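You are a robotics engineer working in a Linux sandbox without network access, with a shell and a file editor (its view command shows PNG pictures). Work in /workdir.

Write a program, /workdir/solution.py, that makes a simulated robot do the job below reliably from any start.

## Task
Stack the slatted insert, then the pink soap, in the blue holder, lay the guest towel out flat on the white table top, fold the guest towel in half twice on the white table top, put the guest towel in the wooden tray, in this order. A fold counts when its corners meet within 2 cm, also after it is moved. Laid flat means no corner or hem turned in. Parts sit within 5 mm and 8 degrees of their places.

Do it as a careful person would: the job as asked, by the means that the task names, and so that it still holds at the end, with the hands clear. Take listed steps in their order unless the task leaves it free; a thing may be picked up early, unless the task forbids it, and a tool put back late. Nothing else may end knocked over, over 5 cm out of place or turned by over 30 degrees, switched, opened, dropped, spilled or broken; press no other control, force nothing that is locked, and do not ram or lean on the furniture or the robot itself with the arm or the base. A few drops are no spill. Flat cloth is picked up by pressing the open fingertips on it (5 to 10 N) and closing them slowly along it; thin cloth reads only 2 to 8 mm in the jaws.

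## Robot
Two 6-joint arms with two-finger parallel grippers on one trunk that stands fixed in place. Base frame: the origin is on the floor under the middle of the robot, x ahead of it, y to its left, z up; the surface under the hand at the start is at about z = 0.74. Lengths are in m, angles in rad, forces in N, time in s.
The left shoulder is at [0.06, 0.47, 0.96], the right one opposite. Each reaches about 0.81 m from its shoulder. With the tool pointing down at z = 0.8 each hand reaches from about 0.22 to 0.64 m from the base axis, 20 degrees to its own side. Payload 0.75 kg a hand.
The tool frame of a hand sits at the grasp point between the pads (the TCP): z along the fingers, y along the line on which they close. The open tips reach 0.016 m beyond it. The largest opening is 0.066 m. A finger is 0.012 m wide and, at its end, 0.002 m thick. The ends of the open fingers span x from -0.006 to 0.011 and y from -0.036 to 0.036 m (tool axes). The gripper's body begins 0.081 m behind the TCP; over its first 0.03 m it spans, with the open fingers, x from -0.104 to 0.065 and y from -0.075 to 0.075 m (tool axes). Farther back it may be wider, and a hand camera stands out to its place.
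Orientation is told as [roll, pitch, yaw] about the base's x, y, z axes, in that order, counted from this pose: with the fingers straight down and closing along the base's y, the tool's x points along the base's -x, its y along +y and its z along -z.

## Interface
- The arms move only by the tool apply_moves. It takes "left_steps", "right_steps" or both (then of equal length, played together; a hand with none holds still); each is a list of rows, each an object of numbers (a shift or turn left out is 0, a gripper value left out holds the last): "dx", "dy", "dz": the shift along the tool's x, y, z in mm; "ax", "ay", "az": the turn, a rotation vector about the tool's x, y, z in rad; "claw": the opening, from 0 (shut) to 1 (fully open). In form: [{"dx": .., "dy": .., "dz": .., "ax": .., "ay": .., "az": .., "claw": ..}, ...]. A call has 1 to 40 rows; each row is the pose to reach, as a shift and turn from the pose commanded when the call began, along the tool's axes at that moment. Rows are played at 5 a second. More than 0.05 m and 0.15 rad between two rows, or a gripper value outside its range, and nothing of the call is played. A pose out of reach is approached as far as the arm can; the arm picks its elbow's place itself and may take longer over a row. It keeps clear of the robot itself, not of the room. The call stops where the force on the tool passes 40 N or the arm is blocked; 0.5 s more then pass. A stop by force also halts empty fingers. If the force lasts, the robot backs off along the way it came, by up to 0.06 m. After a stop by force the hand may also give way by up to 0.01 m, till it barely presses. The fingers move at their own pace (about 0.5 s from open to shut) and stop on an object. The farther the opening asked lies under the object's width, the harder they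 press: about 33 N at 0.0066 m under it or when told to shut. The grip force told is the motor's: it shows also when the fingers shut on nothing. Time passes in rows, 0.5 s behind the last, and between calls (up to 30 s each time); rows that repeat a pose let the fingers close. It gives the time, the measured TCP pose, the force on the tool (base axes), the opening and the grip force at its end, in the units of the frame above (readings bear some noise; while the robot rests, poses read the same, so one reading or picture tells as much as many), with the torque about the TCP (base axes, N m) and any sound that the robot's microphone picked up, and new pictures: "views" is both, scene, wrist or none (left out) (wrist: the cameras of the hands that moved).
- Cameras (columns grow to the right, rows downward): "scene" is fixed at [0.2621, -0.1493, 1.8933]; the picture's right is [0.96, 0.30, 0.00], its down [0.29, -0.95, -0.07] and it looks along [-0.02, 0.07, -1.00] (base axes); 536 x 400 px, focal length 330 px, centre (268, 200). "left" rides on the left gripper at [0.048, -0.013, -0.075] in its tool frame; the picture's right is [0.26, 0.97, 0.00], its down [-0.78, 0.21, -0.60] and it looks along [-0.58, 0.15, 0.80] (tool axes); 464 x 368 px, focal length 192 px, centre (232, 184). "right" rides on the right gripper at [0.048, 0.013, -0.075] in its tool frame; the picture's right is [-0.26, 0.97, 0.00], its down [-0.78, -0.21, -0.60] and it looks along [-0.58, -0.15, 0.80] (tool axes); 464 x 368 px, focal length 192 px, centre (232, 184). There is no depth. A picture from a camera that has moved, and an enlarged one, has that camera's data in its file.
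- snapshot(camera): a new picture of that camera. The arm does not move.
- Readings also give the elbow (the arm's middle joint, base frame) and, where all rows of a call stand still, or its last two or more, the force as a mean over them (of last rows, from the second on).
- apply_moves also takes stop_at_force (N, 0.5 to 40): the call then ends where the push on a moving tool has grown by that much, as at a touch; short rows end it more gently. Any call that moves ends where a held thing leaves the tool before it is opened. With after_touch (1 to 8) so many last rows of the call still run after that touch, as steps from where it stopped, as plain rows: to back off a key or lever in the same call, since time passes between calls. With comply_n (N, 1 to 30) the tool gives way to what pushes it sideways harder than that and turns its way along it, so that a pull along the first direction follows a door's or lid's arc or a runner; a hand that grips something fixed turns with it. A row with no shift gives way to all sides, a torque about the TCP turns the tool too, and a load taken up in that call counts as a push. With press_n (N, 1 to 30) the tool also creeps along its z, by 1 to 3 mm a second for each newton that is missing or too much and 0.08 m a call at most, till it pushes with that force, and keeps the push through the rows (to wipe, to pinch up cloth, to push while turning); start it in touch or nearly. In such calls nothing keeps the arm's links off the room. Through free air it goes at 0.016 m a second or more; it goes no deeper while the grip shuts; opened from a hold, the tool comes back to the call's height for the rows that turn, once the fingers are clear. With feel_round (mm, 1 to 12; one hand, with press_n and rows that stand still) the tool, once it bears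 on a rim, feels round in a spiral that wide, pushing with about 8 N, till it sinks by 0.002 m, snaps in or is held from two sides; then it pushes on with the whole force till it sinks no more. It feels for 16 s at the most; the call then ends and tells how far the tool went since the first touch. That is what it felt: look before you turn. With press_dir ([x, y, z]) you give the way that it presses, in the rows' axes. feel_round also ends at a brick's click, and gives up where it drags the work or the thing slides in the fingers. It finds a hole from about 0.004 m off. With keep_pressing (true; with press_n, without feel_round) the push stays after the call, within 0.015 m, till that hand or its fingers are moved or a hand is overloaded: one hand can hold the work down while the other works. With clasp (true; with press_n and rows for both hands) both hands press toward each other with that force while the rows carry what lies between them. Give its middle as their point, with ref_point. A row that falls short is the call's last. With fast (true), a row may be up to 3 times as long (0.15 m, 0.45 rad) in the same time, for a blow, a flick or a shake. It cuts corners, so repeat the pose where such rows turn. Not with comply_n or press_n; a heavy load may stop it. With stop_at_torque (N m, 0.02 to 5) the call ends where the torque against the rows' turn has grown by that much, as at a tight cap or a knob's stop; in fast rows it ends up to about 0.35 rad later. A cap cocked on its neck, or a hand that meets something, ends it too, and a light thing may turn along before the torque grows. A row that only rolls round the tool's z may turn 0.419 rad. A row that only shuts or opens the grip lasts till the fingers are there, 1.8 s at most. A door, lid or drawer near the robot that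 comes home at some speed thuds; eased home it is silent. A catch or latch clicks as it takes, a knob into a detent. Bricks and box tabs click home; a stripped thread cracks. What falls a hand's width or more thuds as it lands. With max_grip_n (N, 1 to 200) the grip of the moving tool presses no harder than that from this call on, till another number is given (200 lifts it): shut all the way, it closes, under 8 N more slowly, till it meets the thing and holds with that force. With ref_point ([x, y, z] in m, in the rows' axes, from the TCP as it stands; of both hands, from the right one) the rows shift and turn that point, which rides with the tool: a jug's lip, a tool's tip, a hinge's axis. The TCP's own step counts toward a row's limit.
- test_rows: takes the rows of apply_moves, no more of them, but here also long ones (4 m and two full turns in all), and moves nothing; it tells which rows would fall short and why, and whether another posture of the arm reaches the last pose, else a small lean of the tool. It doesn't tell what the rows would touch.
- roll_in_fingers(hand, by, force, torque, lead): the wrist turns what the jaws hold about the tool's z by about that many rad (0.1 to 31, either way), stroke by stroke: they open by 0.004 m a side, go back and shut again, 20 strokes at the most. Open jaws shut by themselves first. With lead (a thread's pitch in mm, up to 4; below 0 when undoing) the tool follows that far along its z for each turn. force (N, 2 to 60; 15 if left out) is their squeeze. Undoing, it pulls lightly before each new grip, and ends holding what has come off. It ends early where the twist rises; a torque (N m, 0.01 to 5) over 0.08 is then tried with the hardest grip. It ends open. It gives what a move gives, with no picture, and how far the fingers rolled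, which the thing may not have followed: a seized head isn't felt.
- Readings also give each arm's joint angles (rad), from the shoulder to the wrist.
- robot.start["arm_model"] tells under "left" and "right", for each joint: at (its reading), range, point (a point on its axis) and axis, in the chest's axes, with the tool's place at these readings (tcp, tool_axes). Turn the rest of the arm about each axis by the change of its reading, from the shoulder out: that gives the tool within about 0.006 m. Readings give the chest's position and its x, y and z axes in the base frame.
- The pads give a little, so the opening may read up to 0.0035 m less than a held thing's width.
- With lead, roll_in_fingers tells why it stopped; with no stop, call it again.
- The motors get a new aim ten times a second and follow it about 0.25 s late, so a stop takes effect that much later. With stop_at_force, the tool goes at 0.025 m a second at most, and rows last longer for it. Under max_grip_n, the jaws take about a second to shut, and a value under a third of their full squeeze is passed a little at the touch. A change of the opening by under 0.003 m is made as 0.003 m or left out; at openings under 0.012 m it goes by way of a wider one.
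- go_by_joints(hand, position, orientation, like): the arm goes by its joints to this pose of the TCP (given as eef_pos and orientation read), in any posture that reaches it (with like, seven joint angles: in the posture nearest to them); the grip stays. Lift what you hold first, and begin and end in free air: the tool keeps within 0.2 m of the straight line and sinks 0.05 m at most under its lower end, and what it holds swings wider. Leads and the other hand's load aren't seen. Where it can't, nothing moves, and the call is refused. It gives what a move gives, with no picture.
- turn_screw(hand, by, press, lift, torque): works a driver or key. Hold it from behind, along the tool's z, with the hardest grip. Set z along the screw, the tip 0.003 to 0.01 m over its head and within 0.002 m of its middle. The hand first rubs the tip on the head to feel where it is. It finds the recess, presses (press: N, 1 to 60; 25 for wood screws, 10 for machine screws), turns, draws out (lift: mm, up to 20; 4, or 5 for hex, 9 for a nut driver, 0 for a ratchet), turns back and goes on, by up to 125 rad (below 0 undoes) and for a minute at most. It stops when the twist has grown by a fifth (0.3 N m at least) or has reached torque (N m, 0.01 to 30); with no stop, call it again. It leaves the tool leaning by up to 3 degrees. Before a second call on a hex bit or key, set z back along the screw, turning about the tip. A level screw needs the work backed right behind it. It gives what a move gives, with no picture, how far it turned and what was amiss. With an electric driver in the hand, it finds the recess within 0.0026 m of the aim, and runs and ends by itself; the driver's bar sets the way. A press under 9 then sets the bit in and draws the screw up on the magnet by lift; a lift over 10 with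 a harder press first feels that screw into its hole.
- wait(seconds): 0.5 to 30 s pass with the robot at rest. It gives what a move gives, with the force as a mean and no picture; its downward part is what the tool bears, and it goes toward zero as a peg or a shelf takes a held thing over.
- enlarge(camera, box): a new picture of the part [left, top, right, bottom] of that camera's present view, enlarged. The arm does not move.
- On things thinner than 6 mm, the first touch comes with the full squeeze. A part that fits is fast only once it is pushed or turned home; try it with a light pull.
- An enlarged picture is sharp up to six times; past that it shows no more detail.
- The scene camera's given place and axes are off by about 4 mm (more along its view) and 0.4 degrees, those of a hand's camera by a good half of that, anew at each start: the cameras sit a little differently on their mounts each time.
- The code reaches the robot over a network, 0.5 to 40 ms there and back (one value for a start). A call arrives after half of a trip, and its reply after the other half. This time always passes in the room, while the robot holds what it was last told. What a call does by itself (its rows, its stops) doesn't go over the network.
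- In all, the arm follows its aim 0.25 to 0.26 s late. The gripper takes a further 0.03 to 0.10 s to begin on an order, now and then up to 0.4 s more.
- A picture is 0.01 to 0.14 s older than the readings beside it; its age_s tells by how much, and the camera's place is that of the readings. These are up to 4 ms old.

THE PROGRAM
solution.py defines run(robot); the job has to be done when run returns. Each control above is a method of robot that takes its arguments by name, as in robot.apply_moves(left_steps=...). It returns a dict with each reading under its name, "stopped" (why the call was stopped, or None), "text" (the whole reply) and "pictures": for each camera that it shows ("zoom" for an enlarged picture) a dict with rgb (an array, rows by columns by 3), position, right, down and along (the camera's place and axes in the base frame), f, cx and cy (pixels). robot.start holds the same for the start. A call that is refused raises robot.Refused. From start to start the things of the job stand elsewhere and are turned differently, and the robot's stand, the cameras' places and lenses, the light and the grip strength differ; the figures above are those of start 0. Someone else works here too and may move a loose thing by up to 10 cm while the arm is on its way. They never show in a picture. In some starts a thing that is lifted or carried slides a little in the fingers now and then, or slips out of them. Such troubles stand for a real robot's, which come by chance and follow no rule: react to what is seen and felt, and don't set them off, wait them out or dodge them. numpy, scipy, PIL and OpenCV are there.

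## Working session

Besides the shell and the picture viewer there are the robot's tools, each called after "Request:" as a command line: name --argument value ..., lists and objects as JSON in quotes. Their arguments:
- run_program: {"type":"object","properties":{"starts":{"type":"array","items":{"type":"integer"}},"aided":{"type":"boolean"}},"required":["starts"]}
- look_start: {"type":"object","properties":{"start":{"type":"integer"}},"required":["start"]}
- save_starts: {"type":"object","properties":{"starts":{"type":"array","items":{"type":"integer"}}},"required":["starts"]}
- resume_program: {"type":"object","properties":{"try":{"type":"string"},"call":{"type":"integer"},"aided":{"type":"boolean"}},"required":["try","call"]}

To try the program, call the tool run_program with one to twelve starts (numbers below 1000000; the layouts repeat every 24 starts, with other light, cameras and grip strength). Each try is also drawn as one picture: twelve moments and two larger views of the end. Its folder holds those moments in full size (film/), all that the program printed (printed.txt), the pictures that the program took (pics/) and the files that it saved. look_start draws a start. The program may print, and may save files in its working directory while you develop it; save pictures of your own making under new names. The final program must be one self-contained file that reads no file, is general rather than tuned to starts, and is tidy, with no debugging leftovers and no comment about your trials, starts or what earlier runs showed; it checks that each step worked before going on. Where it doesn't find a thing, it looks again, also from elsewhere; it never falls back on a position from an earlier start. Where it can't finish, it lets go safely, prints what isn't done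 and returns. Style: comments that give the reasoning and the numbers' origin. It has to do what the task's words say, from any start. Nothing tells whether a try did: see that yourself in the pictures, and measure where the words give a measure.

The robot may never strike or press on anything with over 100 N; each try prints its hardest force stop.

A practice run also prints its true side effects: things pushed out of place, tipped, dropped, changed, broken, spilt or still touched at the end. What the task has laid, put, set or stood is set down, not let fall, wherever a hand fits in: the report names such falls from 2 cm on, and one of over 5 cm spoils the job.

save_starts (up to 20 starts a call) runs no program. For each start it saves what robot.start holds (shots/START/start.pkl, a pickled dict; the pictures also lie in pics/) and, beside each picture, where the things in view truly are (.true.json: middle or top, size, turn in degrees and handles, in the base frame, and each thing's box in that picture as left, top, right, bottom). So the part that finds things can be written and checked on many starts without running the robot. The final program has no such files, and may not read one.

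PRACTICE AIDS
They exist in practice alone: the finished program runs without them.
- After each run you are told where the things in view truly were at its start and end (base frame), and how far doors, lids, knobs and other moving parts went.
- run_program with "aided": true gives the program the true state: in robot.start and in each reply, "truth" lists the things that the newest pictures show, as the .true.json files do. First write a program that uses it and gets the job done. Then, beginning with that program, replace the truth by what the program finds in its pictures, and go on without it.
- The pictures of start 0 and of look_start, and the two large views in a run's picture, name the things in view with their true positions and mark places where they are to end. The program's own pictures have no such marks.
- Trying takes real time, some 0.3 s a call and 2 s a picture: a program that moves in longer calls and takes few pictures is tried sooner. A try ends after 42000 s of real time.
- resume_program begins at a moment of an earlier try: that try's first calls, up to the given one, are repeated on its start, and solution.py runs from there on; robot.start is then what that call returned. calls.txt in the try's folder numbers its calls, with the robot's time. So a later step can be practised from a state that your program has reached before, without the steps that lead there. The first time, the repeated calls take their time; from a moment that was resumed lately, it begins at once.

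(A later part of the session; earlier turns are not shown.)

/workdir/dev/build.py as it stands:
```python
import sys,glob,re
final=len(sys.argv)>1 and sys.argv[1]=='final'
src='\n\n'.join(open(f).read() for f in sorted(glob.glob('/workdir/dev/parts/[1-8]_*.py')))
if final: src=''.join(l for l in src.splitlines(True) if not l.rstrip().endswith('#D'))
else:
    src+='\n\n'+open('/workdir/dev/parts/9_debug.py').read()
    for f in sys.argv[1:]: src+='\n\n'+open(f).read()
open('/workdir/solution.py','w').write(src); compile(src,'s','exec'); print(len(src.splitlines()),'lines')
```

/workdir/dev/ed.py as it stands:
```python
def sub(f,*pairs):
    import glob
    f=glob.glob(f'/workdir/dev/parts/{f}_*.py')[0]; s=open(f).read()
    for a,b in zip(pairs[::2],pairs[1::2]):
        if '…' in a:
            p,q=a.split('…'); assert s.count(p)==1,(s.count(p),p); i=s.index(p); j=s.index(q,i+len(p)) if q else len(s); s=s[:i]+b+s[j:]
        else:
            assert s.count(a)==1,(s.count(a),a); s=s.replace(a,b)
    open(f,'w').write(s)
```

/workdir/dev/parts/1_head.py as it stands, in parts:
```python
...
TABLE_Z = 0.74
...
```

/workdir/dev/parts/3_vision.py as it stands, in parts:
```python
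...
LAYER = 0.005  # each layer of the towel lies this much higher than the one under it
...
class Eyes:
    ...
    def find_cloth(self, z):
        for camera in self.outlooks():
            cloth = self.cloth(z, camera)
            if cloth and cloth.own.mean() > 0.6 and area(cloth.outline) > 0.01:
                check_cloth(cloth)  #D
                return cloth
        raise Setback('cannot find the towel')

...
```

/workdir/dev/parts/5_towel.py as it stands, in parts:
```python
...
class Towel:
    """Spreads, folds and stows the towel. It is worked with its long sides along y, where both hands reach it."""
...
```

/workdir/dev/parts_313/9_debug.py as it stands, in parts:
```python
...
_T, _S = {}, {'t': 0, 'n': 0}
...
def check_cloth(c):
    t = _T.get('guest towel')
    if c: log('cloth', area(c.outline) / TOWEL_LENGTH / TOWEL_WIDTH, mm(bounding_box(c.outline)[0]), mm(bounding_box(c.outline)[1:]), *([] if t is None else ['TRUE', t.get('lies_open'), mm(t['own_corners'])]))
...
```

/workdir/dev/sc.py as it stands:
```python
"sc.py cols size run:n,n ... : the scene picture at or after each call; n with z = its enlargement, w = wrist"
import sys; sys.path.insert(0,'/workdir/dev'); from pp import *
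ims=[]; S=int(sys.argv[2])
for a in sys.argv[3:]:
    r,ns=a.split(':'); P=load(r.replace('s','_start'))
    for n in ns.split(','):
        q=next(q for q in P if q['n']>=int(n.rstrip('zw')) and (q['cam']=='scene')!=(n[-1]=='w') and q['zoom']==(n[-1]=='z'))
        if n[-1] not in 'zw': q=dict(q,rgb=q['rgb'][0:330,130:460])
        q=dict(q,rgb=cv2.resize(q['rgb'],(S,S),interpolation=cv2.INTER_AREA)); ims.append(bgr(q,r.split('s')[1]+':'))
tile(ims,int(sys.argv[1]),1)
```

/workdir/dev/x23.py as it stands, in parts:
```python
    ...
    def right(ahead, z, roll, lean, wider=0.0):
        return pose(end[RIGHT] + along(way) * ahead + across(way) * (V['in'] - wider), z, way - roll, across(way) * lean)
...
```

Request:
resume_program --try "319_start327" --call 63 --aided true

```text
start 327: the program ran to its end; ended at 197 s after 92 calls; force stops 0; side effects: none; picture: runs/322_start327/film.png
truly, at the start (base frame, m): soap holder middle [0.584, 0.303, 0.748], turned 10.0 degrees; slatted insert middle [0.502, 0.54, 0.748], turned -108.0 degrees; guest soap middle [0.566, 0.062, 0.753], turned 141.0 degrees; guest towel middle [0.363, 0.311, 0.761], its own corners [[0.356, 0.411, 0.743], [0.321, 0.282, 0.743], [0.313, 0.253, 0.793], [0.448, 0.411, 0.743]], 26% lying open; white table top top [0.57, 0.03, 0.74], turned -90.0 degrees; towel tray top [0.497, -0.204, 0.746], turned -78.0 degrees; wooden tray middle [0.497, -0.204, 0.751], turned -78.0 degrees
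truly, at the end (base frame, m): soap holder middle [0.627, 0.444, 0.748], turned 32.0 degrees; slatted insert middle [0.63, 0.444, 0.754], turned -149.0 degrees; guest soap middle [0.566, 0.062, 0.753], turned 141.0 degrees; guest towel middle [0.363, 0.311, 0.761], its own corners [[0.356, 0.411, 0.743], [0.321, 0.282, 0.743], [0.313, 0.253, 0.793], [0.448, 0.411, 0.743]], 26% lying open; white table top top [0.57, 0.03, 0.74], turned -90.0 degrees; towel tray top [0.497, -0.204, 0.746], turned -78.0 degrees
True
t196 insert [3, 17] z0.754 soap [387, 1239] z0.753
```

```bash
cd /workdir; grep -v "tie\|sees" runs/322_start327/log.txt | cut -c1-150; grep -h FOLD1 runs/319_start224/log.txt
```

```text
68/76 survey scene h [617, 459, 552] 0.72 e[0, -2, 11] i [623, 462, 551] 1.00 e[1, -1, 10] s [570, 60, -679] 0.95 e[4, -2, 2]
68/76 carry insert [0.623 0.462 0.551] [0.617 0.459 0.552]
76/90   gap 0.0 z 8 [0.8, 0.8, 0.8]
76/90 SETBACK the jaws did not close on the insert
83/98 survey scene h [620, 455, 555] 0.71 e[0, -2, 14] i [626, 458, 554] 1.00 e[0, -1, 13] s [570, 60, -678] 0.95 e[4, -2, 3]
83/98 carry insert [0.626 0.458 0.554] [0.62  0.455 0.555]
91/112   gap 0.0 z 6 [3.9, -0.4, 4.8]
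91/112 SETBACK the jaws did not close on the insert
98/120 survey scene h [628, 444, 563] 0.72 e[1, -1, 5] i [635, 445, 561] 0.99 e[1, -1, 3] s [570, 60, -679] 0.95 e[4, -2, 2]
98/120 carry insert [0.635 0.445 0.561] [0.628 0.444 0.563]
108/136   gap 0.0 z 11 [4.3, -0.9, -1.2]
108/136 SETBACK the jaws did not close on the insert
115/144 survey scene h [628, 444, 565] 0.72 e[1, -1, 7] i [635, 445, 560] 0.99 e[1, -1, 2] s [570, 60, -678] 0.95 e[4, -2, 2]
115/144 carry insert [0.635 0.445 0.56 ] [0.628 0.444 0.565]
120/154   gap 0.049 z 2 [6.9, -0.9, 7.2]
124/158   held [-2, -3, -36] 0.59
129/162   down [2, 0, 4, -3, 16, -3] 0.049 [1.0, -0.3, 1.4]
136/171 survey scene h [628, 443, 562] 0.71 e[1, -1, 4] i [634, 445, 591] 1.00 e[1, -1, 16] s [570, 60, -678] 0.95 e[4, -2, 2]
136/171 carry insert [0.634 0.445 0.591] [0.628 0.443 0.562]
141/181   gap 0.049 z -1 [-4.8, -0.2, 1.4]
147/186   held [-1, -2, -39] 0.47
148/188   down [1, -1, 2, -2, 0, 0] 0.049 [1.3, -1.0, 2.0]
155/196 survey scene h [628, 443, 561] 0.81 e[1, -1, 2] i [631, 443, 553] 0.99 e[1, -1, 12] s [570, 60, -680] 0.95 e[4, -2, 1]
240/340   FOLD1 right [16, 4, 7] left [8, -13, 12]
467/683   FOLD1 right [12, 2, 1] left [0, -7, 5]
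719/1076   FOLD1 right [10, 2, 0] left [2, -7, 8]
```

```bash
cd /workdir/dev; python3 - <<'E'
from ed import sub
sub(5, "self.overlap = 0.0  # of the first fold's upper layer at its left end", "self.overlap = 0.009  # of the first fold's upper layer at its right end",
"""so it is laid to
        # the right. At that end it is also laid 6 mm over, which""", """so it is laid
        # short there. At the right end it is laid a little over, which""",
"{LEFT: (self.overlap, -0.015), RIGHT: (0.006, -0.018)}", "{LEFT: (-0.002, -0.018), RIGHT: (self.overlap, -0.018)}",
"max(self.overlap - 0.003, -0.009)", "max(self.overlap - 0.003, 0.0)",
"@ axes[1] / 4, -0.009, 0.004)", "@ axes[1] / 4, 0.0, 0.013)")
E
cd ..; cat > dev/x35.py <<'E'
import time as _time
class Cap(BaseException): pass
_run, _log = run, log
def log(*a):
    _log(*a)
    if _time.time() - _S['t0'] > 620: raise Cap
def _step(s):
    c = s.eyes.find_cloth(TABLE_Z + LAYER); check_cloth(c); return True
def run(robot):
    _S.update(t0=_time.time()); Towel.step = _step
    try: _run(robot)
    except Cap: print('cap')
E
python3 dev/build.py dev/x35.py; python3 dev/f2.py 31 | awk '{print $2,$7,$8,$9,$10}' | python3 -c "
import sys,re,numpy as np
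R=[list(map(int,re.findall(r'-?\d+',l[2:]))) for l in sys.stdin]; R=np.array([r for r in R if len(r)==11 and r[-1]<40 and max(map(abs,r[:4]))<30]); print(len(R), R.mean(0).round(1), R.std(0).round(1))
from itertools import combinations
def acc(dy,dx):
    n=0
    for r in R:
        c=np.array([r[4:6],[0,0],r[6:8],r[8:10]],float); c[0,0]+=dy; c[2,0]+=dy/2; c[3,0]-=dy/2; c[2,1]+=dx*.35; c[3,1]-=dx*.35
        e=c+[(-1,7),(0,0),(2,0),(-1,3)]
        s=lambda c:max(np.hypot(*(a-b)) for a,b in combinations(c,2))
        n+=s(c)<19 and s(e)<18
    return round(n/len(R),2)
for dy in (0,-3,-6): print(dy,[acc(dy,dx) for dx in (-4,-2,0,3)])
"
```

```text
1694 lines
0 nan nan
Traceback (most recent call last):
  File "/workdir/dev/f2.py", line 10, in <module>
    if t.startswith('lower'): Z=np.array(json.loads(t[t.index(']] ')+3:]))[:,2]
                                ~~~~~~~~~~~~~~~~~~~~~~~~~~~~~~~~~~~~~~~~~~^^^^^
IndexError: too many indices for array: array is 1-dimensional, but 2 were indexed
<string>:3: RuntimeWarning: Mean of empty slice.
numpy/_core/_methods.py:144: RuntimeWarning: invalid value encountered in scalar divide
  ret = ret.dtype.type(ret / rcount)
numpy/_core/_methods.py:222: RuntimeWarning: Degrees of freedom <= 0 for slice
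  ret = _var(a, axis=axis, dtype=dtype, out=out, ddof=ddof,
numpy/_core/_methods.py:180: RuntimeWarning: invalid value encountered in divide
  arrmean = um.true_divide(arrmean, div, out=arrmean,
numpy/_core/_methods.py:214: RuntimeWarning: invalid value encountered in scalar divide
  ret = ret.dtype.type(ret / rcount)
Traceback (most recent call last):
  File "<string>", line 13, in <module>
    for dy in (0,-3,-6): print(dy,[acc(dy,dx) for dx in (-4,-2,0,3)])
                                   ~~~^^^^^^^
  File "<string>", line 12, in acc
    return round(n/len(R),2)
                 ~^~~~~~~
ZeroDivisionError: division by zero
```

Request:
run_program --starts '[600,601,602,603,604,605,606,607,608,609,610,611]' --aided true

```text
start 600: the program ran to its end; ended at 222 s after 192 calls; force stops 0; side effects: none; picture: runs/323_start600/film.png
truly, at the start (base frame, m): soap holder middle [0.478, 0.13, 0.748], turned -152.0 degrees; slatted insert middle [0.543, 0.296, 0.748], turned 73.0 degrees; guest soap middle [0.577, 0.018, 0.753], turned -148.0 degrees; guest towel middle [0.325, 0.183, 0.761], its own corners [[0.334, 0.283, 0.743], [0.277, 0.161, 0.743], [0.27, 0.124, 0.796], [0.417, 0.272, 0.743]], 27% lying open; white table top top [0.52, -0.12, 0.74], turned -90.0 degrees; towel tray top [0.375, -0.436, 0.746], turned -82.0 degrees; wooden tray middle [0.375, -0.436, 0.751], turned -82.0 degrees
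truly, at the end (base frame, m): soap holder middle [0.474, 0.137, 0.748], turned -158.0 degrees; slatted insert middle [0.475, 0.139, 0.754], turned 24.0 degrees; guest soap middle [0.476, 0.138, 0.776], turned -159.0 degrees; guest towel middle [0.325, 0.183, 0.761], its own corners [[0.334, 0.283, 0.743], [0.277, 0.161, 0.743], [0.27, 0.124, 0.796], [0.417, 0.272, 0.743]], 27% lying open; white table top top [0.52, -0.12, 0.74], turned -90.0 degrees; towel tray top [0.375, -0.436, 0.746], turned -82.0 degrees; wooden tray middle [0.375, -0.436, 0.751], turned -82.0 degrees
t191 insert [2, 35] z0.754 soap [1, 17] z0.776
t218 insert [2, 35] z0.754 soap [2, 17] z0.776
Done.

start 601: the program ran to its end; ended at 142 s after 134 calls; force stops 0; side effects: none; picture: runs/323_start601/film.png
truly, at the start (base frame, m): soap holder middle [0.607, 0.377, 0.748], turned -10.0 degrees; slatted insert middle [0.487, 0.048, 0.748], turned 59.0 degrees; guest soap middle [0.547, 0.273, 0.753], turned -18.0 degrees; guest towel middle [0.348, 0.312, 0.758], its own corners [[0.358, 0.41, 0.743], [0.3, 0.293, 0.743], [0.268, 0.207, 0.756], [0.443, 0.414, 0.743]], 34% lying open; white table top top [0.57, 0.03, 0.74], turned -90.0 degrees; towel tray top [0.477, -0.329, 0.746], turned -116.0 degrees; wooden tray middle [0.477, -0.329, 0.751], turned -116.0 degrees
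truly, at the end (base frame, m): soap holder middle [0.607, 0.377, 0.748], turned -10.0 degrees; slatted insert middle [0.607, 0.377, 0.754], turned -11.0 degrees; guest soap middle [0.607, 0.377, 0.776], turned -11.0 degrees; guest towel middle [0.348, 0.312, 0.758], its own corners [[0.358, 0.41, 0.743], [0.3, 0.293, 0.743], [0.268, 0.207, 0.756], [0.443, 0.414, 0.743]], 34% lying open; white table top top [0.57, 0.03, 0.74], turned -90.0 degrees; towel tray top [0.477, -0.329, 0.746], turned -116.0 degrees
t138 insert [0, 17] z0.754 soap [0, 17] z0.776
t138 insert [0, 17] z0.754 soap [0, 17] z0.776
Done.

start 602: the program ran to its end; ended at 243 s after 189 calls; force stops 0; side effects: none; picture: runs/323_start602/film.png
truly, at the start (base frame, m): soap holder middle [0.513, -0.071, 0.748], turned -22.0 degrees; slatted insert middle [0.435, 0.377, 0.748], turned 62.0 degrees; guest soap middle [0.695, 0.188, 0.753], turned 84.0 degrees; guest towel middle [0.274, 0.198, 0.761], its own corners [[0.251, 0.295, 0.743], [0.238, 0.162, 0.743], [0.233, 0.136, 0.788], [0.341, 0.313, 0.743]], 26% lying open; white table top top [0.52, -0.12, 0.74], turned -90.0 degrees; towel tray top [0.482, -0.442, 0.746], turned -84.0 degrees; wooden tray middle [0.482, -0.442, 0.751], turned -84.0 degrees
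truly, at the end (base frame, m): soap holder middle [0.535, -0.055, 0.748], turned -23.0 degrees; slatted insert middle [0.532, -0.055, 0.754], turned 157.0 degrees; guest soap middle [0.533, -0.054, 0.776], turned 157.0 degrees; guest towel middle [0.274, 0.198, 0.761], its own corners [[0.251, 0.295, 0.743], [0.238, 0.162, 0.743], [0.233, 0.136, 0.788], [0.341, 0.313, 0.743]], 26% lying open; white table top top [0.52, -0.12, 0.74], turned -90.0 degrees; towel tray top [0.482, -0.442, 0.746], turned -84.0 degrees
t203 insert [3, 17] z0.754 soap [1, 17] z0.776
t239 insert [3, 0] z0.754 soap [2, 0] z0.776
Done.

start 603: the program ran to its end; ended at 208 s after 161 calls; force stops 0; side effects: none; picture: runs/323_start603/film.png
truly, at the start (base frame, m): soap holder middle [0.629, 0.221, 0.748], turned -29.0 degrees; slatted insert middle [0.513, 0.506, 0.748], turned 166.0 degrees; guest soap middle [0.664, 0.379, 0.753], turned 119.0 degrees; guest towel middle [0.306, 0.349, 0.761], its own corners [[0.305, 0.44, 0.743], [0.262, 0.318, 0.743], [0.317, 0.212, 0.743], [0.381, 0.451, 0.743]], 28% lying open; white table top top [0.57, 0.03, 0.74], turned -90.0 degrees; towel tray top [0.564, -0.249, 0.746], turned -107.0 degrees
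truly, at the end (base frame, m): soap holder middle [0.636, 0.228, 0.748], turned -23.0 degrees; slatted insert middle [0.635, 0.228, 0.754], turned 158.0 degrees; guest soap middle [0.636, 0.226, 0.776], turned 157.0 degrees; guest towel middle [0.306, 0.349, 0.761], its own corners [[0.305, 0.44, 0.743], [0.262, 0.318, 0.743], [0.317, 0.212, 0.743], [0.381, 0.451, 0.743]], 28% lying open; white table top top [0.57, 0.03, 0.74], turned -90.0 degrees; towel tray top [0.564, -0.249, 0.746], turned -107.0 degrees
t175 insert [0, 17] z0.754 soap [1, 17] z0.776
t204 insert [1, 17] z0.754 soap [2, 0] z0.776
Done.

start 604: the program ran to its end; ended at 308 s after 257 calls; force stops 0; side effects: none; picture: runs/323_start604/film.png
truly, at the start (base frame, m): soap holder middle [0.519, 0.141, 0.748], turned -73.0 degrees; slatted insert middle [0.708, 0.279, 0.748], turned 140.0 degrees; guest soap middle [0.55, 0.005, 0.753], turned -128.0 degrees; guest towel middle [0.363, 0.311, 0.759], its own corners [[0.376, 0.399, 0.743], [0.316, 0.287, 0.743], [0.306, 0.182, 0.758], [0.45, 0.414, 0.743]], 29% lying open; white table top top [0.57, -0.07, 0.74], turned -90.0 degrees; towel tray top [0.48, -0.438, 0.746], turned -86.0 degrees
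truly, at the end (base frame, m): soap holder middle [0.528, 0.143, 0.748], turned -66.0 degrees; slatted insert middle [0.529, 0.141, 0.754], turned 113.0 degrees; guest soap middle [0.53, 0.144, 0.776], turned -65.0 degrees; guest towel middle [0.363, 0.311, 0.759], its own corners [[0.376, 0.399, 0.743], [0.316, 0.287, 0.743], [0.306, 0.182, 0.758], [0.45, 0.414, 0.743]], 29% lying open; white table top top [0.57, -0.07, 0.74], turned -90.0 degrees; towel tray top [0.48, -0.438, 0.746], turned -86.0 degrees
t280 insert [3, 17] z0.754 soap [2, 17] z0.776
t304 insert [2, 17] z0.754 soap [2, 17] z0.776
Done.

start 605: the program ran to its end; ended at 243 s after 196 calls; force stops 0; side effects: none; picture: runs/323_start605/film.png
truly, at the start (base frame, m): soap holder middle [0.702, 0.304, 0.748], turned 30.0 degrees; slatted insert middle [0.549, 0.301, 0.748], turned -95.0 degrees; guest soap middle [0.593, 0.037, 0.753], turned -121.0 degrees; guest towel middle [0.312, 0.338, 0.758], its own corners [[0.318, 0.448, 0.743], [0.258, 0.33, 0.743], [0.284, 0.201, 0.743], [0.409, 0.437, 0.744]], 38% lying open; white table top top [0.52, -0.02, 0.74], turned -90.0 degrees; towel tray top [0.496, -0.392, 0.746], turned -65.0 degrees; wooden tray middle [0.496, -0.392, 0.751], turned -65.0 degrees
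truly, at the end (base frame, m): soap holder middle [0.703, 0.316, 0.748], turned 30.0 degrees; slatted insert middle [0.705, 0.315, 0.754], turned -149.0 degrees; guest soap middle [0.703, 0.315, 0.776], turned -149.0 degrees; guest towel middle [0.312, 0.338, 0.758], its own corners [[0.318, 0.448, 0.743], [0.258, 0.33, 0.743], [0.284, 0.201, 0.743], [0.409, 0.437, 0.744]], 38% lying open; white table top top [0.52, -0.02, 0.74], turned -90.0 degrees; towel tray top [0.496, -0.392, 0.746], turned -65.0 degrees
t215 insert [3, 0] z0.754 soap [2, 0] z0.776
t239 insert [2, 17] z0.754 soap [1, 17] z0.776
Done.

start 606: the program ran to its end; ended at 231 s after 177 calls; force stops 0; side effects: none; picture: runs/323_start606/film.png
truly, at the start (base frame, m): soap holder middle [0.526, 0.171, 0.748], turned 62.0 degrees; slatted insert middle [0.624, 0.336, 0.748], turned 39.0 degrees; guest soap middle [0.545, -0.054, 0.753], turned -126.0 degrees; guest towel middle [0.297, 0.215, 0.758], its own corners [[0.284, 0.311, 0.743], [0.249, 0.185, 0.743], [0.359, 0.044, 0.743], [0.371, 0.322, 0.743]], 34% lying open; white table top top [0.52, -0.12, 0.74], turned -90.0 degrees; towel tray top [0.433, -0.378, 0.746], turned -89.0 degrees; wooden tray middle [0.433, -0.378, 0.751], turned -89.0 degrees
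truly, at the end (base frame, m): soap holder middle [0.52, 0.173, 0.748], turned 52.0 degrees; slatted insert middle [0.519, 0.173, 0.754], turned 52.0 degrees; guest soap middle [0.518, 0.174, 0.776], turned -128.0 degrees; guest towel middle [0.297, 0.215, 0.758], its own corners [[0.284, 0.311, 0.743], [0.249, 0.185, 0.743], [0.359, 0.044, 0.743], [0.371, 0.322, 0.743]], 34% lying open; white table top top [0.52, -0.12, 0.74], turned -90.0 degrees; towel tray top [0.433, -0.378, 0.746], turned -89.0 degrees
t196 insert [1, 0] z0.754 soap [2, 0] z0.776
t227 insert [1, 0] z0.754 soap [2, 0] z0.776
Done.

start 607: the program ran to its end; ended at 288 s after 232 calls; force stops 0; side effects: none; picture: runs/323_start607/film.png
truly, at the start (base frame, m): soap holder middle [0.51, 0.126, 0.748], turned -113.0 degrees; slatted insert middle [0.615, 0.163, 0.748], turned -1.0 degrees; guest soap middle [0.469, 0.008, 0.753], turned 121.0 degrees; guest towel middle [0.325, 0.185, 0.759], its own corners [[0.309, 0.287, 0.743], [0.281, 0.156, 0.743], [0.277, 0.086, 0.769], [0.388, 0.304, 0.743]], 32% lying open; white table top top [0.52, -0.12, 0.74], turned -90.0 degrees; towel tray top [0.466, -0.482, 0.746], turned -93.0 degrees; wooden tray middle [0.466, -0.482, 0.751], turned -93.0 degrees
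truly, at the end (base frame, m): soap holder middle [0.524, 0.126, 0.748], turned -119.0 degrees; slatted insert middle [0.526, 0.128, 0.754], turned 62.0 degrees; guest soap middle [0.524, 0.127, 0.776], turned 61.0 degrees; guest towel middle [0.325, 0.186, 0.758], its own corners [[0.309, 0.287, 0.743], [0.281, 0.156, 0.743], [0.278, 0.088, 0.77], [0.388, 0.305, 0.743]], 32% lying open; white table top top [0.52, -0.12, 0.74], turned -90.0 degrees; towel tray top [0.466, -0.482, 0.746], turned -93.0 degrees
t259 insert [3, 17] z0.754 soap [1, 0] z0.776
t284 insert [3, 17] z0.754 soap [1, 0] z0.776
Done.

start 608: the program ran to its end; ended at 186 s after 140 calls; force stops 0; side effects: none; picture: runs/323_start608/film.png
truly, at the start (base frame, m): soap holder middle [0.545, 0.161, 0.748], turned -109.0 degrees; slatted insert middle [0.562, 0.308, 0.748], turned -36.0 degrees; guest soap middle [0.656, -0.129, 0.753], turned 147.0 degrees; guest towel middle [0.327, 0.184, 0.76], its own corners [[0.331, 0.287, 0.743], [0.28, 0.162, 0.743], [0.264, 0.058, 0.757], [0.417, 0.287, 0.743]], 29% lying open; white table top top [0.57, -0.17, 0.74], turned -90.0 degrees; towel tray top [0.561, -0.392, 0.746], turned -102.0 degrees
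truly, at the end (base frame, m): soap holder middle [0.551, 0.16, 0.748], turned -120.0 degrees; slatted insert middle [0.552, 0.163, 0.754], turned 59.0 degrees; guest soap middle [0.55, 0.162, 0.776], turned -121.0 degrees; guest towel middle [0.327, 0.184, 0.76], its own corners [[0.331, 0.287, 0.743], [0.28, 0.162, 0.743], [0.264, 0.058, 0.757], [0.417, 0.287, 0.743]], 29% lying open; white table top top [0.57, -0.17, 0.74], turned -90.0 degrees; towel tray top [0.561, -0.392, 0.746], turned -102.0 degrees
t155 insert [2, 0] z0.754 soap [1, 0] z0.776
t183 insert [3, 17] z0.754 soap [2, 17] z0.776
Done.

start 609: the program ran to its end; ended at 183 s after 144 calls; force stops 0; side effects: none; picture: runs/323_start609/film.png
truly, at the start (base frame, m): soap holder middle [0.679, 0.233, 0.748], turned 64.0 degrees; slatted insert middle [0.6, 0.362, 0.748], turned 54.0 degrees; guest soap middle [0.387, 0.231, 0.753], turned 150.0 degrees; guest towel middle [0.351, 0.427, 0.762], its own corners [[0.361, 0.525, 0.743], [0.303, 0.405, 0.743], [0.282, 0.377, 0.763], [0.445, 0.513, 0.743]], 26% lying open; white table top top [0.52, 0.08, 0.74], turned -90.0 degrees; towel tray top [0.44, -0.329, 0.746], turned -110.0 degrees; wooden tray middle [0.44, -0.329, 0.751], turned -110.0 degrees
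truly, at the end (base frame, m): soap holder middle [0.675, 0.235, 0.748], turned 62.0 degrees; slatted insert middle [0.676, 0.237, 0.754], turned 63.0 degrees; guest soap middle [0.676, 0.237, 0.776], turned -118.0 degrees; guest towel middle [0.351, 0.427, 0.762], its own corners [[0.361, 0.525, 0.743], [0.303, 0.405, 0.743], [0.282, 0.377, 0.763], [0.445, 0.513, 0.743]], 26% lying open; white table top top [0.52, 0.08, 0.74], turned -90.0 degrees; towel tray top [0.44, -0.329, 0.746], turned -110.0 degrees; wooden tray middle [0.44, -0.329, 0.751], turned -110.0 degrees
t151 insert [1, 0] z0.754 soap [1, 17] z0.776
t180 insert [2, 17] z0.754 soap [2, 0] z0.776
Done.

start 610: the program ran to its end; ended at 218 s after 176 calls; force stops 0; side effects: none; picture: runs/323_start610/film.png
truly, at the start (base frame, m): soap holder middle [0.489, 0.285, 0.748], turned -95.0 degrees; slatted insert middle [0.632, 0.187, 0.748], turned -7.0 degrees; guest soap middle [0.435, -0.005, 0.753], turned 109.0 degrees; guest towel middle [0.308, 0.351, 0.761], its own corners [[0.324, 0.444, 0.743], [0.26, 0.33, 0.743], [0.316, 0.203, 0.743], [0.397, 0.438, 0.743]], 28% lying open; white table top top [0.52, -0.02, 0.74], turned -90.0 degrees; towel tray top [0.397, -0.25, 0.746], turned -64.0 degrees; wooden tray middle [0.397, -0.25, 0.751], turned -64.0 degrees
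truly, at the end (base frame, m): soap holder middle [0.495, 0.281, 0.748], turned -86.0 degrees; slatted insert middle [0.493, 0.282, 0.754], turned -85.0 degrees; guest soap middle [0.495, 0.285, 0.776], turned 94.0 degrees; guest towel middle [0.308, 0.351, 0.761], its own corners [[0.324, 0.444, 0.743], [0.26, 0.33, 0.743], [0.316, 0.203, 0.743], [0.397, 0.438, 0.743]], 28% lying open; white table top top [0.52, -0.02, 0.74], turned -90.0 degrees; towel tray top [0.397, -0.25, 0.746], turned -64.0 degrees; wooden tray middle [0.397, -0.25, 0.751], turned -64.0 degrees
t188 insert [2, 17] z0.754 soap [3, 0] z0.776
t215 insert [2, 17] z0.754 soap [4, 0] z0.776
Done.

start 611: the program ran to its end; ended at 172 s after 142 calls; force stops 0; side effects: none; picture: runs/323_start611/film.png
truly, at the start (base frame, m): soap holder middle [0.538, 0.247, 0.748], turned 157.0 degrees; slatted insert middle [0.515, 0.118, 0.748], turned -148.0 degrees; guest soap middle [0.501, -0.022, 0.753], turned -138.0 degrees; guest towel middle [0.282, 0.222, 0.76], its own corners [[0.294, 0.313, 0.743], [0.23, 0.199, 0.743], [0.308, 0.1, 0.743], [0.389, 0.308, 0.743]], 31% lying open; white table top top [0.52, -0.12, 0.74], turned -90.0 degrees; towel tray top [0.44, -0.353, 0.746], turned -70.0 degrees
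truly, at the end (base frame, m): soap holder middle [0.554, 0.26, 0.748], turned 161.0 degrees; slatted insert middle [0.553, 0.262, 0.754], turned 159.0 degrees; guest soap middle [0.553, 0.263, 0.776], turned 160.0 degrees; guest towel middle [0.282, 0.222, 0.76], its own corners [[0.294, 0.313, 0.743], [0.23, 0.199, 0.743], [0.308, 0.1, 0.743], [0.389, 0.308, 0.743]], 31% lying open; white table top top [0.52, -0.12, 0.74], turned -90.0 degrees; towel tray top [0.44, -0.353, 0.746], turned -70.0 degrees
t143 insert [2, 17] z0.754 soap [2, 17] z0.776
t170 insert [2, 35] z0.754 soap [3, 17] z0.776
Done.
```

```bash
cd /workdir; python3 dev/sm.py 323 | cut -c1-400
```

```text
* 323s600 189/218 ci ch ci ss cs push | t218 insert [2,35] z0.754 soap [2,17] z0.776 Done.
* 323s601 131/138 si ci ci cs | t138 insert [0,17] z0.754 soap [0,17] z0.776 Done.
* 323s602 186/239 sh ch ci ci ss cs push | t239 insert [3,0] z0.754 soap [2,0] z0.776 Done.
* 323s603 158/204 sh ch ci ss cs push | t204 insert [1,17] z0.754 soap [2,0] z0.776 Done.
* 323s604 254/304 ch si ci ci ci ss cs cs cs push | t304 insert [2,17] z0.754 soap [2,17] z0.776 Done.
* 323s605 193/239 sh ch ci ss cs cs push | t239 insert [2,17] z0.754 soap [1,17] z0.776 Done.
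* 323s606 174/227 ch 18:!jaws did not close on holder ch si ci ss cs push | t227 insert [1,0] z0.754 soap [2,0] z0.776 Done.
* 323s607 229/284 ch si ci ci ci ci ss cs push | t284 insert [3,17] z0.754 soap [1,0] z0.776 Done.
* 323s608 137/183 ch ci ss cs push | t183 insert [3,17] z0.754 soap [2,17] z0.776 Done.
* 323s609 142/180 sh ch ci cs push | t180 insert [2,17] z0.754 soap [2,0] z0.776 Done.
* 323s610 174/215 ch si ci ss cs 135:!tray is not where it was 142:!tray is not where it was 149:!tray is not where it was push | t215 insert [2,17] z0.754 soap [4,0] z0.776 Done.
* 323s611 140/170 ch ci ss cs push | t170 insert [2,35] z0.754 soap [3,17] z0.776 Done.
```

```bash
cd /workdir; grep -n "tray\| t \[" runs/323_start610/log.txt | cut -c1-170; sed -n '/def hover/,/def /p' dev/parts/3_vision.py; python3 dev/f2.py 312 313 314 315 316 317 318 319 | awk '{print $2,$7,$8,$9,$10}' | python3 -c "
import sys,re,numpy as np
R=[list(map(int,re.findall(r'-?\d+',l[2:]))) for l in sys.stdin]; R=np.array([r for r in R if len(r)==11 and r[-1]<40 and max(map(abs,r[:4]))<30]); print(len(R), R.mean(0).round(1), R.std(0).round(1))
from itertools import combinations
def acc(dy,dx):
    n=0
    for r in R:
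        c=np.array([r[4:6],[0,0],r[6:8],r[8:10]],float); c[0,0]+=dy; c[2,0]+=dy; c[2,1]+=dx*.35; c[3,1]-=dx*.35
        e=c+[(-1,7),(0,0),(2,0),(-1,3)]
        s=lambda c:max(np.hypot(*(a-b)) for a,b in combinations(c,2))
        n+=s(c)<19 and s(e)<18
    return float(round(n/len(R),2))
for dy in (0,-3,-6): print(dy,[acc(dy,dx) for dx in (-4,-2,0,3)])
"; python3 dev/sc.py 3 460 323s610:135,135w,142w
```

```text
1:7/6 survey scene t [409, -249, 458] 0.95 e[12, 1, 4]
48:133/162 survey scene t [409, -249, 459] 0.95 e[12, 1, 5]
49:135/166   sees tray [-15, 0, -7] 0.12
50:135/166 SETBACK the tray is not where it was
51:140/171 survey scene t [409, -249, 458] 0.94 e[12, 1, 4]
52:142/175   sees tray [-15, 0, -3] 0.12
53:142/175 SETBACK the tray is not where it was
54:147/180 survey scene t [409, -249, 459] 0.95 e[12, 1, 5]
55:149/183   sees tray [-15, 0, -5] 0.12
56:149/183 SETBACK the tray is not where it was
    def hover(self, hand, p, thing, spot, floor=TABLE_Z, height=0.065):
        """Comes in over a pose, higher than the crumpled towel, and ties the open hand to the thing under it."""
        aim, over = self.arms.aim[hand], at_height(shifted(p, *-p[4:] * 0.05), floor + height)
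        self.arms.move({hand: [at_height(aim, max(aim[2], 0.86)), at_height(over, max(over[2], 0.86)), over]}, gap=OPEN)
        self.tie_to_thing(hand, thing, spot, floor)

    def tie_to_cloth(self, hand, cloth, xy):
44 [  1.2  -4.1   9.  -13.2  -4.5  -1.2   5.1  -2.9  -7.   -3.4  16.9] [8.  4.8 5.8 3.9 3.6 7.1 6.1 6.  5.6 6.7 6.2]
0 [0.36, 0.39, 0.36, 0.36]
-3 [0.34, 0.36, 0.34, 0.32]
-6 [0.34, 0.34, 0.32, 0.32]
```

View /workdir/m1.png

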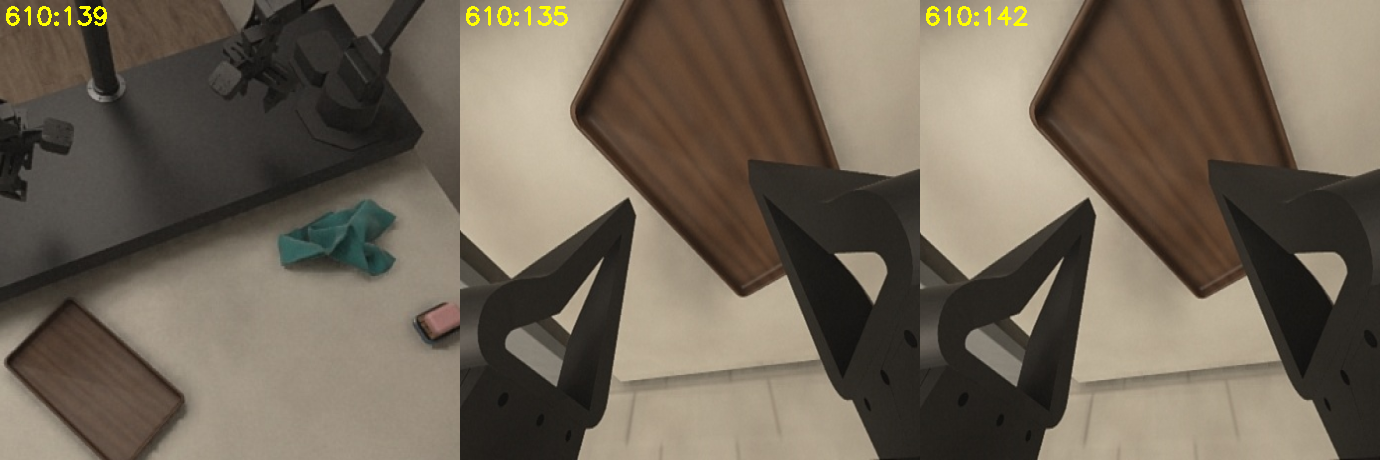

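```bash
cd /workdir; sed -i 's/{LEFT: (-0.002, -0.018), RIGHT: (self.overlap, -0.018)}/{LEFT: (-0.002, -0.015), RIGHT: (self.overlap, -0.015)}/' dev/parts/5_towel.py; sed -n '/^class View/,/def tie_to_cloth/p' dev/parts/3_vision.py; sed -n 1,14p dev/pp.py
```

```text
class View:
    """One picture, with its camera's geometry and its pixels sorted by colour."""

    def __init__(self, picture, white=None):
        self.origin = np.array(picture['position'], float)
        self.axes = np.array([picture['right'], picture['down'], picture['along']], float)
        self.focal, self.centre = picture['f'], np.array([picture['cx'], picture['cy']]) - 0.5
        log = np.log(cv2.GaussianBlur(np.asarray(picture['rgb'], np.float32), (0, 0), 0.8) + 3)
        tone = np.dstack([log[..., 1] - log[..., 0], log[..., 2] - log[..., 1], log.mean(2)])
        if white is None:  # the table is the brightest of what has hardly any colour; glare has lost the light's cast
            plain = tone[(np.hypot(tone[..., 0] + 0.04, tone[..., 1] + 0.08) < 0.2) & (log.max(2) < np.log(240))]
            white = np.median(plain[plain[:, 2] >= np.percentile(plain[:, 2], 80)], 0)
        self.white, self.tint, self.light = white, (tone - white)[..., :2], (tone - white)[..., 2]
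        # The robot is a dark, bluish grey. An outline next to it or to the picture's border is not a thing's own.
        dark = (np.linalg.norm(self.tint, axis=2) < 0.16) & (self.light < np.where(self.tint[..., 1] > 0.05, -0.7, -1.0))
        dark = cv2.morphologyEx(dark.astype(np.uint8), cv2.MORPH_OPEN, np.ones((max(5, int(self.focal / 100)),) * 2, np.uint8))
        dark[[0, -1]] = dark[:, [0, -1]] = 1
        self.hidden = cv2.dilate(dark, np.ones((9, 9), np.uint8)) > 0

    def pixel(self, points):
        d = (np.asarray(points) - self.origin) @ self.axes.T
        return self.centre + self.focal * d[..., :2] / np.maximum(d[..., 2:], 1e-3)

    def ground(self, pixels, z):
        ray = (pixels - self.centre) / self.focal @ self.axes[:2] + self.axes[2]
        return self.origin[:2] + ray[..., :2] * (z - self.origin[2]) / np.minimum(ray[..., 2:], -0.02)

    def grain(self, xy):
        """The size of a pixel on the table."""
        return max((np.r_[xy[:2], TABLE_Z + 0.015] - self.origin) @ self.axes[2], 0.03) / self.focal

    def carried(self, old, new):
        """The same picture, had the hand that bears the camera been at the new frame instead of the old."""
        view, turn = copy(self), new[1] @ old[1].T
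        view.origin, view.axes = new[0] + turn @ (self.origin - old[0]), self.axes @ turn.T
        return view

    def sample(self, image, points, z=TABLE_Z):
        """An image's values at points of the table; NaN where they are out of view."""
        uv = self.pixel(np.concatenate([points, np.full_like(points[..., :1], z)], -1))
        return map_coordinates(image, [uv[..., 1], uv[..., 0]], output=float, order=1, cval=np.nan)

    def bare(self, points):
        """Which points show as bare table top."""
        return (self.sample(self.light, points) > -0.6) & (self.sample(np.linalg.norm(self.tint, axis=2), points) < 0.12)

    def mask(self, thing):
        if thing == 'towel':  # teal, tint (0.54, 0.06)
            mask = (self.tint[..., 0] > 0.2) & (self.tint[..., 1] < 0.5 * self.tint[..., 0] + 0.02)
        else:  # an edge pixel mixes the thing's tint with white: the same hue, in part
            tint = np.array(SHAPES[thing].tint)
            share = self.tint @ tint / (tint @ tint)
            mask = (share > 0.42) & (abs(cross(unit(tint), self.tint)) < 0.03 + 0.07 * share)
        mask &= self.light > DARKEST[thing]
        mask = cv2.morphologyEx(mask.astype(np.uint8), cv2.MORPH_OPEN, np.ones((3, 3), np.uint8))
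        slot = 0.006 if thing == 'insert' else 0.0  # bridges the slots between the slats
        size = 2 * int(slot * self.focal / (self.origin[2] - TABLE_Z)) + 3
        return cv2.morphologyEx(mask, cv2.MORPH_CLOSE, np.ones((size, size), np.uint8))

    def contours(self, thing):
        """Outlines of the patches in a thing's colour, largest first. The two woods are so alike
        that single pixels do not tell them apart; the median hue of a whole patch does."""
        mask, found = self.mask(thing), []
        patches = cv2.findContours(mask, cv2.RETR_EXTERNAL, cv2.CHAIN_APPROX_NONE)[0]
        for contour in sorted(patches, key=len, reverse=True)[:20]:
            inside = cv2.drawContours(np.zeros_like(mask), [contour], 0, 1, -1) & mask > 0
            tint = np.median(self.tint[inside], 0)
            if len(contour) > 15 and thing in ('towel', max(SHAPES, key=lambda name: unit(SHAPES[name].tint) @ tint)):
                found.append(contour[:, 0].astype(float))
        return found

    def own(self, pixels, covers=()):
        """Which pixels of an outline do not border on the robot or on a thing in front."""
        hidden = self.hidden.copy()
        for thing in covers:
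            hidden |= cv2.dilate(self.mask(thing), np.ones((9, 9), np.uint8)) > 0
        column, row = np.round(pixels).astype(int).T
        return ~hidden[row, column]

    def edge(self, thing, near):
        """Pixels on the outline of a rigid thing near that place, spaced at a hundredth of its girth."""
        shape = SHAPES[thing]
        pieces = [c for c in self.contours(thing)
                  if dist(self.ground(c.mean(0), TABLE_Z + 0.015), near) < shape.length / 2 + 0.025]
        if not pieces:
            return np.zeros((0, 2))
        ring = resampled(hull(np.vstack(pieces)), (shape.length + shape.width) / 50 / self.grain(near))
        slack = np.linalg.norm(ring[:, None] - np.vstack(pieces), axis=2).min(1)  # large where the hull spans a gap
        return ring[self.own(ring, COVERS[thing]) & (slack < 2 + 0.004 / self.grain(near))]

    def misfit(self, points, edge):
        """How far pixels of an edge lie outside the outline of some points, in metres."""
        ring = hull(self.pixel(points))
        sides = np.roll(ring, -1, 0) - ring
        sides /= np.maximum(np.linalg.norm(sides, axis=1, keepdims=True), 1e-9)
        return (cross(edge[:, None] - ring, sides).max(1) + 0.5) * self.grain(points.mean(0))  # contours run inside

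    def fit(self, thing, near, floor):
        """The spot of a thing near that spot, and the share of its girth that bears it out."""
        edge, best = self.edge(thing, near), (None, 0.0)
        for spot in (near, near + [0, 0, np.pi / 2]) if len(edge) > 15 else ():
            def misfit(change):
                return self.misfit(shell(thing, spot + change, floor), edge)

            change = solve(misfit, np.diag([0.05, 0.05, 0.5]) ** 2, 0.0005 + self.grain(near) / 2)[0]
            good = abs(misfit(change)) < 0.002 + self.grain(near)
            score = (good.sum() - 0.5 * (~good).sum()) / 100
            if score > best[1]:
                best = spot + change, score
        return best


class Eyes:
    """Finds things for the map, and ties the hands to it."""

    def __init__(self, arms):
        self.arms, self.robot, self.white, self.whole = arms, arms.robot, {}, {}
        arms.park()
        view = self.view()
        xs, ys = np.arange(0.1, 0.85, 0.01), np.arange(-0.4, 0.9, 0.01)
        self.grid = np.dstack(np.meshgrid(xs, ys, indexing='ij'))
        # The table stands square to the robot. Floor and wall are darker than its top by 0.35 or more.
        light = view.sample(view.light, self.grid)
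        self.near_edge = xs[np.argmax(np.mean(light[:, ys < 0.4] > -0.45, axis=1) > 0.3)]
        drops = np.ma.masked_invalid(light[xs > 0.25, :-2] - light[xs > 0.25, 2:])
        shown = np.flatnonzero((drops.count(0) > 2) & (ys[2:] > 0.2))
        drop = np.ma.median(drops[:, shown], axis=0)
        self.left_edge = ys[shown[np.argmax(drop) if drop.max() > 0.15 else -1]]  # out of view, no table is counted on

    def view(self, camera='scene', centre=None, half=0.0):
        """A new picture; with a centre, an enlarged one of the table that far round it."""
        if centre is None:
            picture = self.robot.snapshot(camera=camera)['pictures'][camera]
        else:
            whole = self.whole[camera]
            middle, size = whole.pixel(np.r_[centre[:2], TABLE_Z + 0.015]), np.array(whole.light.shape[::-1])
            reach = max(half / whole.grain(centre), 30)  # six times is as sharp as it gets
            box = np.r_[np.clip(middle - reach, 0, size - 30), np.clip(middle + reach, 30, size)]
            picture = self.robot.enlarge(camera=camera, box=[int(b) for b in box])['pictures']['zoom']
        view = View(picture, self.white.get(camera))
        self.white[camera] = view.white
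        if camera in HANDS:
            view = view.carried(self.arms.reading(camera), self.arms.true_frame(camera, self.arms.bias[camera]))
        if centre is None:
            self.whole[camera] = view
        return view

    def outlooks(self):
        """Cameras to look with: the scene's with the arms out of the way in two manners, then the hands' from high up."""
        for place in ((0.07, 0.23), (0.32, 0.47)):
            self.arms.park(place=place)
            yield 'scene'
        for hand, y in ((LEFT, 0.42), (LEFT, 0.15), (RIGHT, -0.1), (RIGHT, -0.4)):
            self.arms.park()
            self.arms.move({hand: pose([0.36, y], 1.05, 0)})
            yield hand

    def survey(self, camera, things):
        """The spots of those things that a camera shows, each taken from an enlarged picture."""
        whole, places, best = self.view(camera), [], {}
        for thing in things:
            for contour in whole.contours(thing):
                spot, length, _ = bounding_box(whole.ground(contour, TABLE_Z + 0.015))
                on_table = self.near_edge < spot[0] < 0.9 and -0.7 < spot[1] < self.left_edge
                if on_table and 0.4 < length / SHAPES[thing].length < 1.7 and all(dist(spot, p) > 0.02 for p in places):
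                    places.append(spot)
                    close = self.view(camera, spot, SHAPES[thing].length / 2 + 0.05)
                    for name in things:  # from the bottom of the stack up, so that each one's floor is known
                        seen, score = close.fit(name, spot, floor_under(name, spot, {n: b[0] for n, b in best.items()}))
                        if score > best.get(name, (None, 0.4))[1]:
                            best[name] = seen, score
        check(camera, best)  #D
        return {name: spot for name, (spot, _) in best.items()}

    def find(self, needed, things=SMALL):
        spots = {}
        for camera in self.outlooks():
            spots = {**self.survey(camera, things), **spots}
            if all(name in spots for name in needed):
                return spots
        raise Setback('cannot find the ' + ' and the '.join(name for name in needed if name not in spots))

    def in_view(self, spot):
        """Whether the scene camera shows all of a small thing at that spot."""
        scene = self.whole['scene']
        return np.isfinite(scene.sample(scene.light, spot[:2] + 0.06 * along(np.arange(8) * np.pi / 4).T, SEAT['soap'])).all()

    def look_down(self, spot):
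        """The small things round a spot, as the left hand's camera shows them from close above and beside the fingers."""
        aim, yaw = self.arms.aim[LEFT], azimuth(LEFT, spot)
        self.arms.move({LEFT: [at_height(aim, max(aim[2], 0.87)), pose(spot[:2] - along(yaw) * 0.10, 0.85, yaw)]}, gap=OPEN)
        return {name: seen for name, seen in self.survey(LEFT, SMALL).items() if dist(seen, spot) < 0.13}

    def clutter(self):
        """Points that the last scene picture does not show as bare table."""
        return self.grid[~self.whole['scene'].bare(self.grid) | (self.grid[..., 1] > self.left_edge)]

    def cloth(self, z, camera='scene'):
        """The towel as a camera shows it, taking its edge to lie at that height; None if it is not in view."""
        view = self.view(camera)
        for enlarged in (False, True):
            patches = [(c, view.ground(c, z)) for c in view.contours('towel')]
            patches = [(c, o) for c, o in patches if 0.1 < o[:, 0].mean() < 0.9 and abs(o[:, 1].mean()) < 0.7]
            if not patches:
                return None
            contour, outline = max(patches, key=lambda patch: area(patch[1]))
            if not enlarged:
                middle = bounding_box(outline)[0]
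                view = self.view(camera, middle, abs(contour - view.pixel(np.r_[middle[:2], z])).max() * view.grain(middle) + 0.025)
        outline = resampled(anticlockwise(outline), 0.002)
        return Cloth(view, outline, view.sample(view.hidden.astype(float), outline, z) == 0, z)

    def find_cloth(self, z):
        for camera in self.outlooks():
            cloth = self.cloth(z, camera)
            if cloth and cloth.own.mean() > 0.6 and area(cloth.outline) > 0.01:
                check_cloth(cloth)  #D
                return cloth
        raise Setback('cannot find the towel')

    def tie(self, hand, view, misfit, noise):
        """Corrects an arm's bias till its camera sees an outline where the map has it (a Kalman step).
        Where no likely bias makes the two agree, it leaves the bias alone and gives False."""
        arms, bias = self.arms, self.arms.bias[hand]
        old = arms.true_frame(hand, bias)

        def rest(change):
            return misfit(view.carried(old, arms.true_frame(hand, bias + change)))

        change, doubt = solve(rest, arms.doubt[hand] + np.diag(BIAS_DRIFT ** 2), noise)
        agreed = np.median(abs(rest(change))) < 2 * noise and dist(arms.true_frame(hand, bias + change)[0], old[0]) < 0.025
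        before = arms.where(hand); arms.bias[hand] = bias + change; after = arms.where(hand); arms.bias[hand] = bias  #D
        log('  tie', hand[0], agreed, mm(after - before), 'rest', mm(np.percentile(abs(rest(change)), [50, 90])), len(rest(change)))  #D
        if agreed:
            arms.bias[hand], arms.doubt[hand] = bias + change, doubt
        return agreed

    def tie_to_thing(self, hand, thing, spot, floor=TABLE_Z):
        view = self.view(hand)
        seen, score = view.fit(thing, spot, floor)
        log('  sees', thing, seen is not None and mm(seen - spot), round(score, 2))  #D
        # Cameras and readings together err by up to 2.5 cm and 0.2 rad; more than that is the thing's own move.
        if score < 0.15 or dist(seen, spot) > 0.03 or abs(wrap(seen[2] - spot[2], np.pi)) > 0.3:
            raise Setback(f'the {thing} is not where it was')
        points, edge = shell(thing, spot, floor), view.edge(thing, seen)
        self.tie(hand, view, lambda v: v.misfit(points, edge), 0.0005 + view.grain(spot) / 2)

    def hover(self, hand, p, thing, spot, floor=TABLE_Z, height=0.065):
        """Comes in over a pose, higher than the crumpled towel, and ties the open hand to the thing under it."""
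        aim, over = self.arms.aim[hand], at_height(shifted(p, *-p[4:] * 0.05), floor + height)
        self.arms.move({hand: [at_height(aim, max(aim[2], 0.86)), at_height(over, max(over[2], 0.86)), over]}, gap=OPEN)
        self.tie_to_thing(hand, thing, spot, floor)

    def tie_to_cloth(self, hand, cloth, xy):
import pickle,sys,glob,cv2,numpy as np
def load(run):
    d=glob.glob(f'/workdir/runs/{run}')[0]; out=[]
    with open(d+'/pics.pkl','rb') as f:
        while True:
            try: n,c,z,q=pickle.load(f)
            except EOFError: break
            q['rgb']=cv2.imdecode(q['png'],1)[...,::-1]; q['n']=n; q['cam']=c; q['zoom']=z; out.append(q)
    return out
def tile(ims,cols,scale,out='/workdir/m1.png'):
    ims=[cv2.resize(i,None,fx=scale,fy=scale,interpolation=cv2.INTER_AREA) for i in ims]; h=max(i.shape[0] for i in ims); w=max(i.shape[1] for i in ims)
    M=np.zeros((h*((len(ims)+cols-1)//cols),w*cols,3),np.uint8)
    for k,i in enumerate(ims): M[k//cols*h:k//cols*h+i.shape[0],k%cols*w:k%cols*w+i.shape[1]]=i
    cv2.imwrite(out,M)
```

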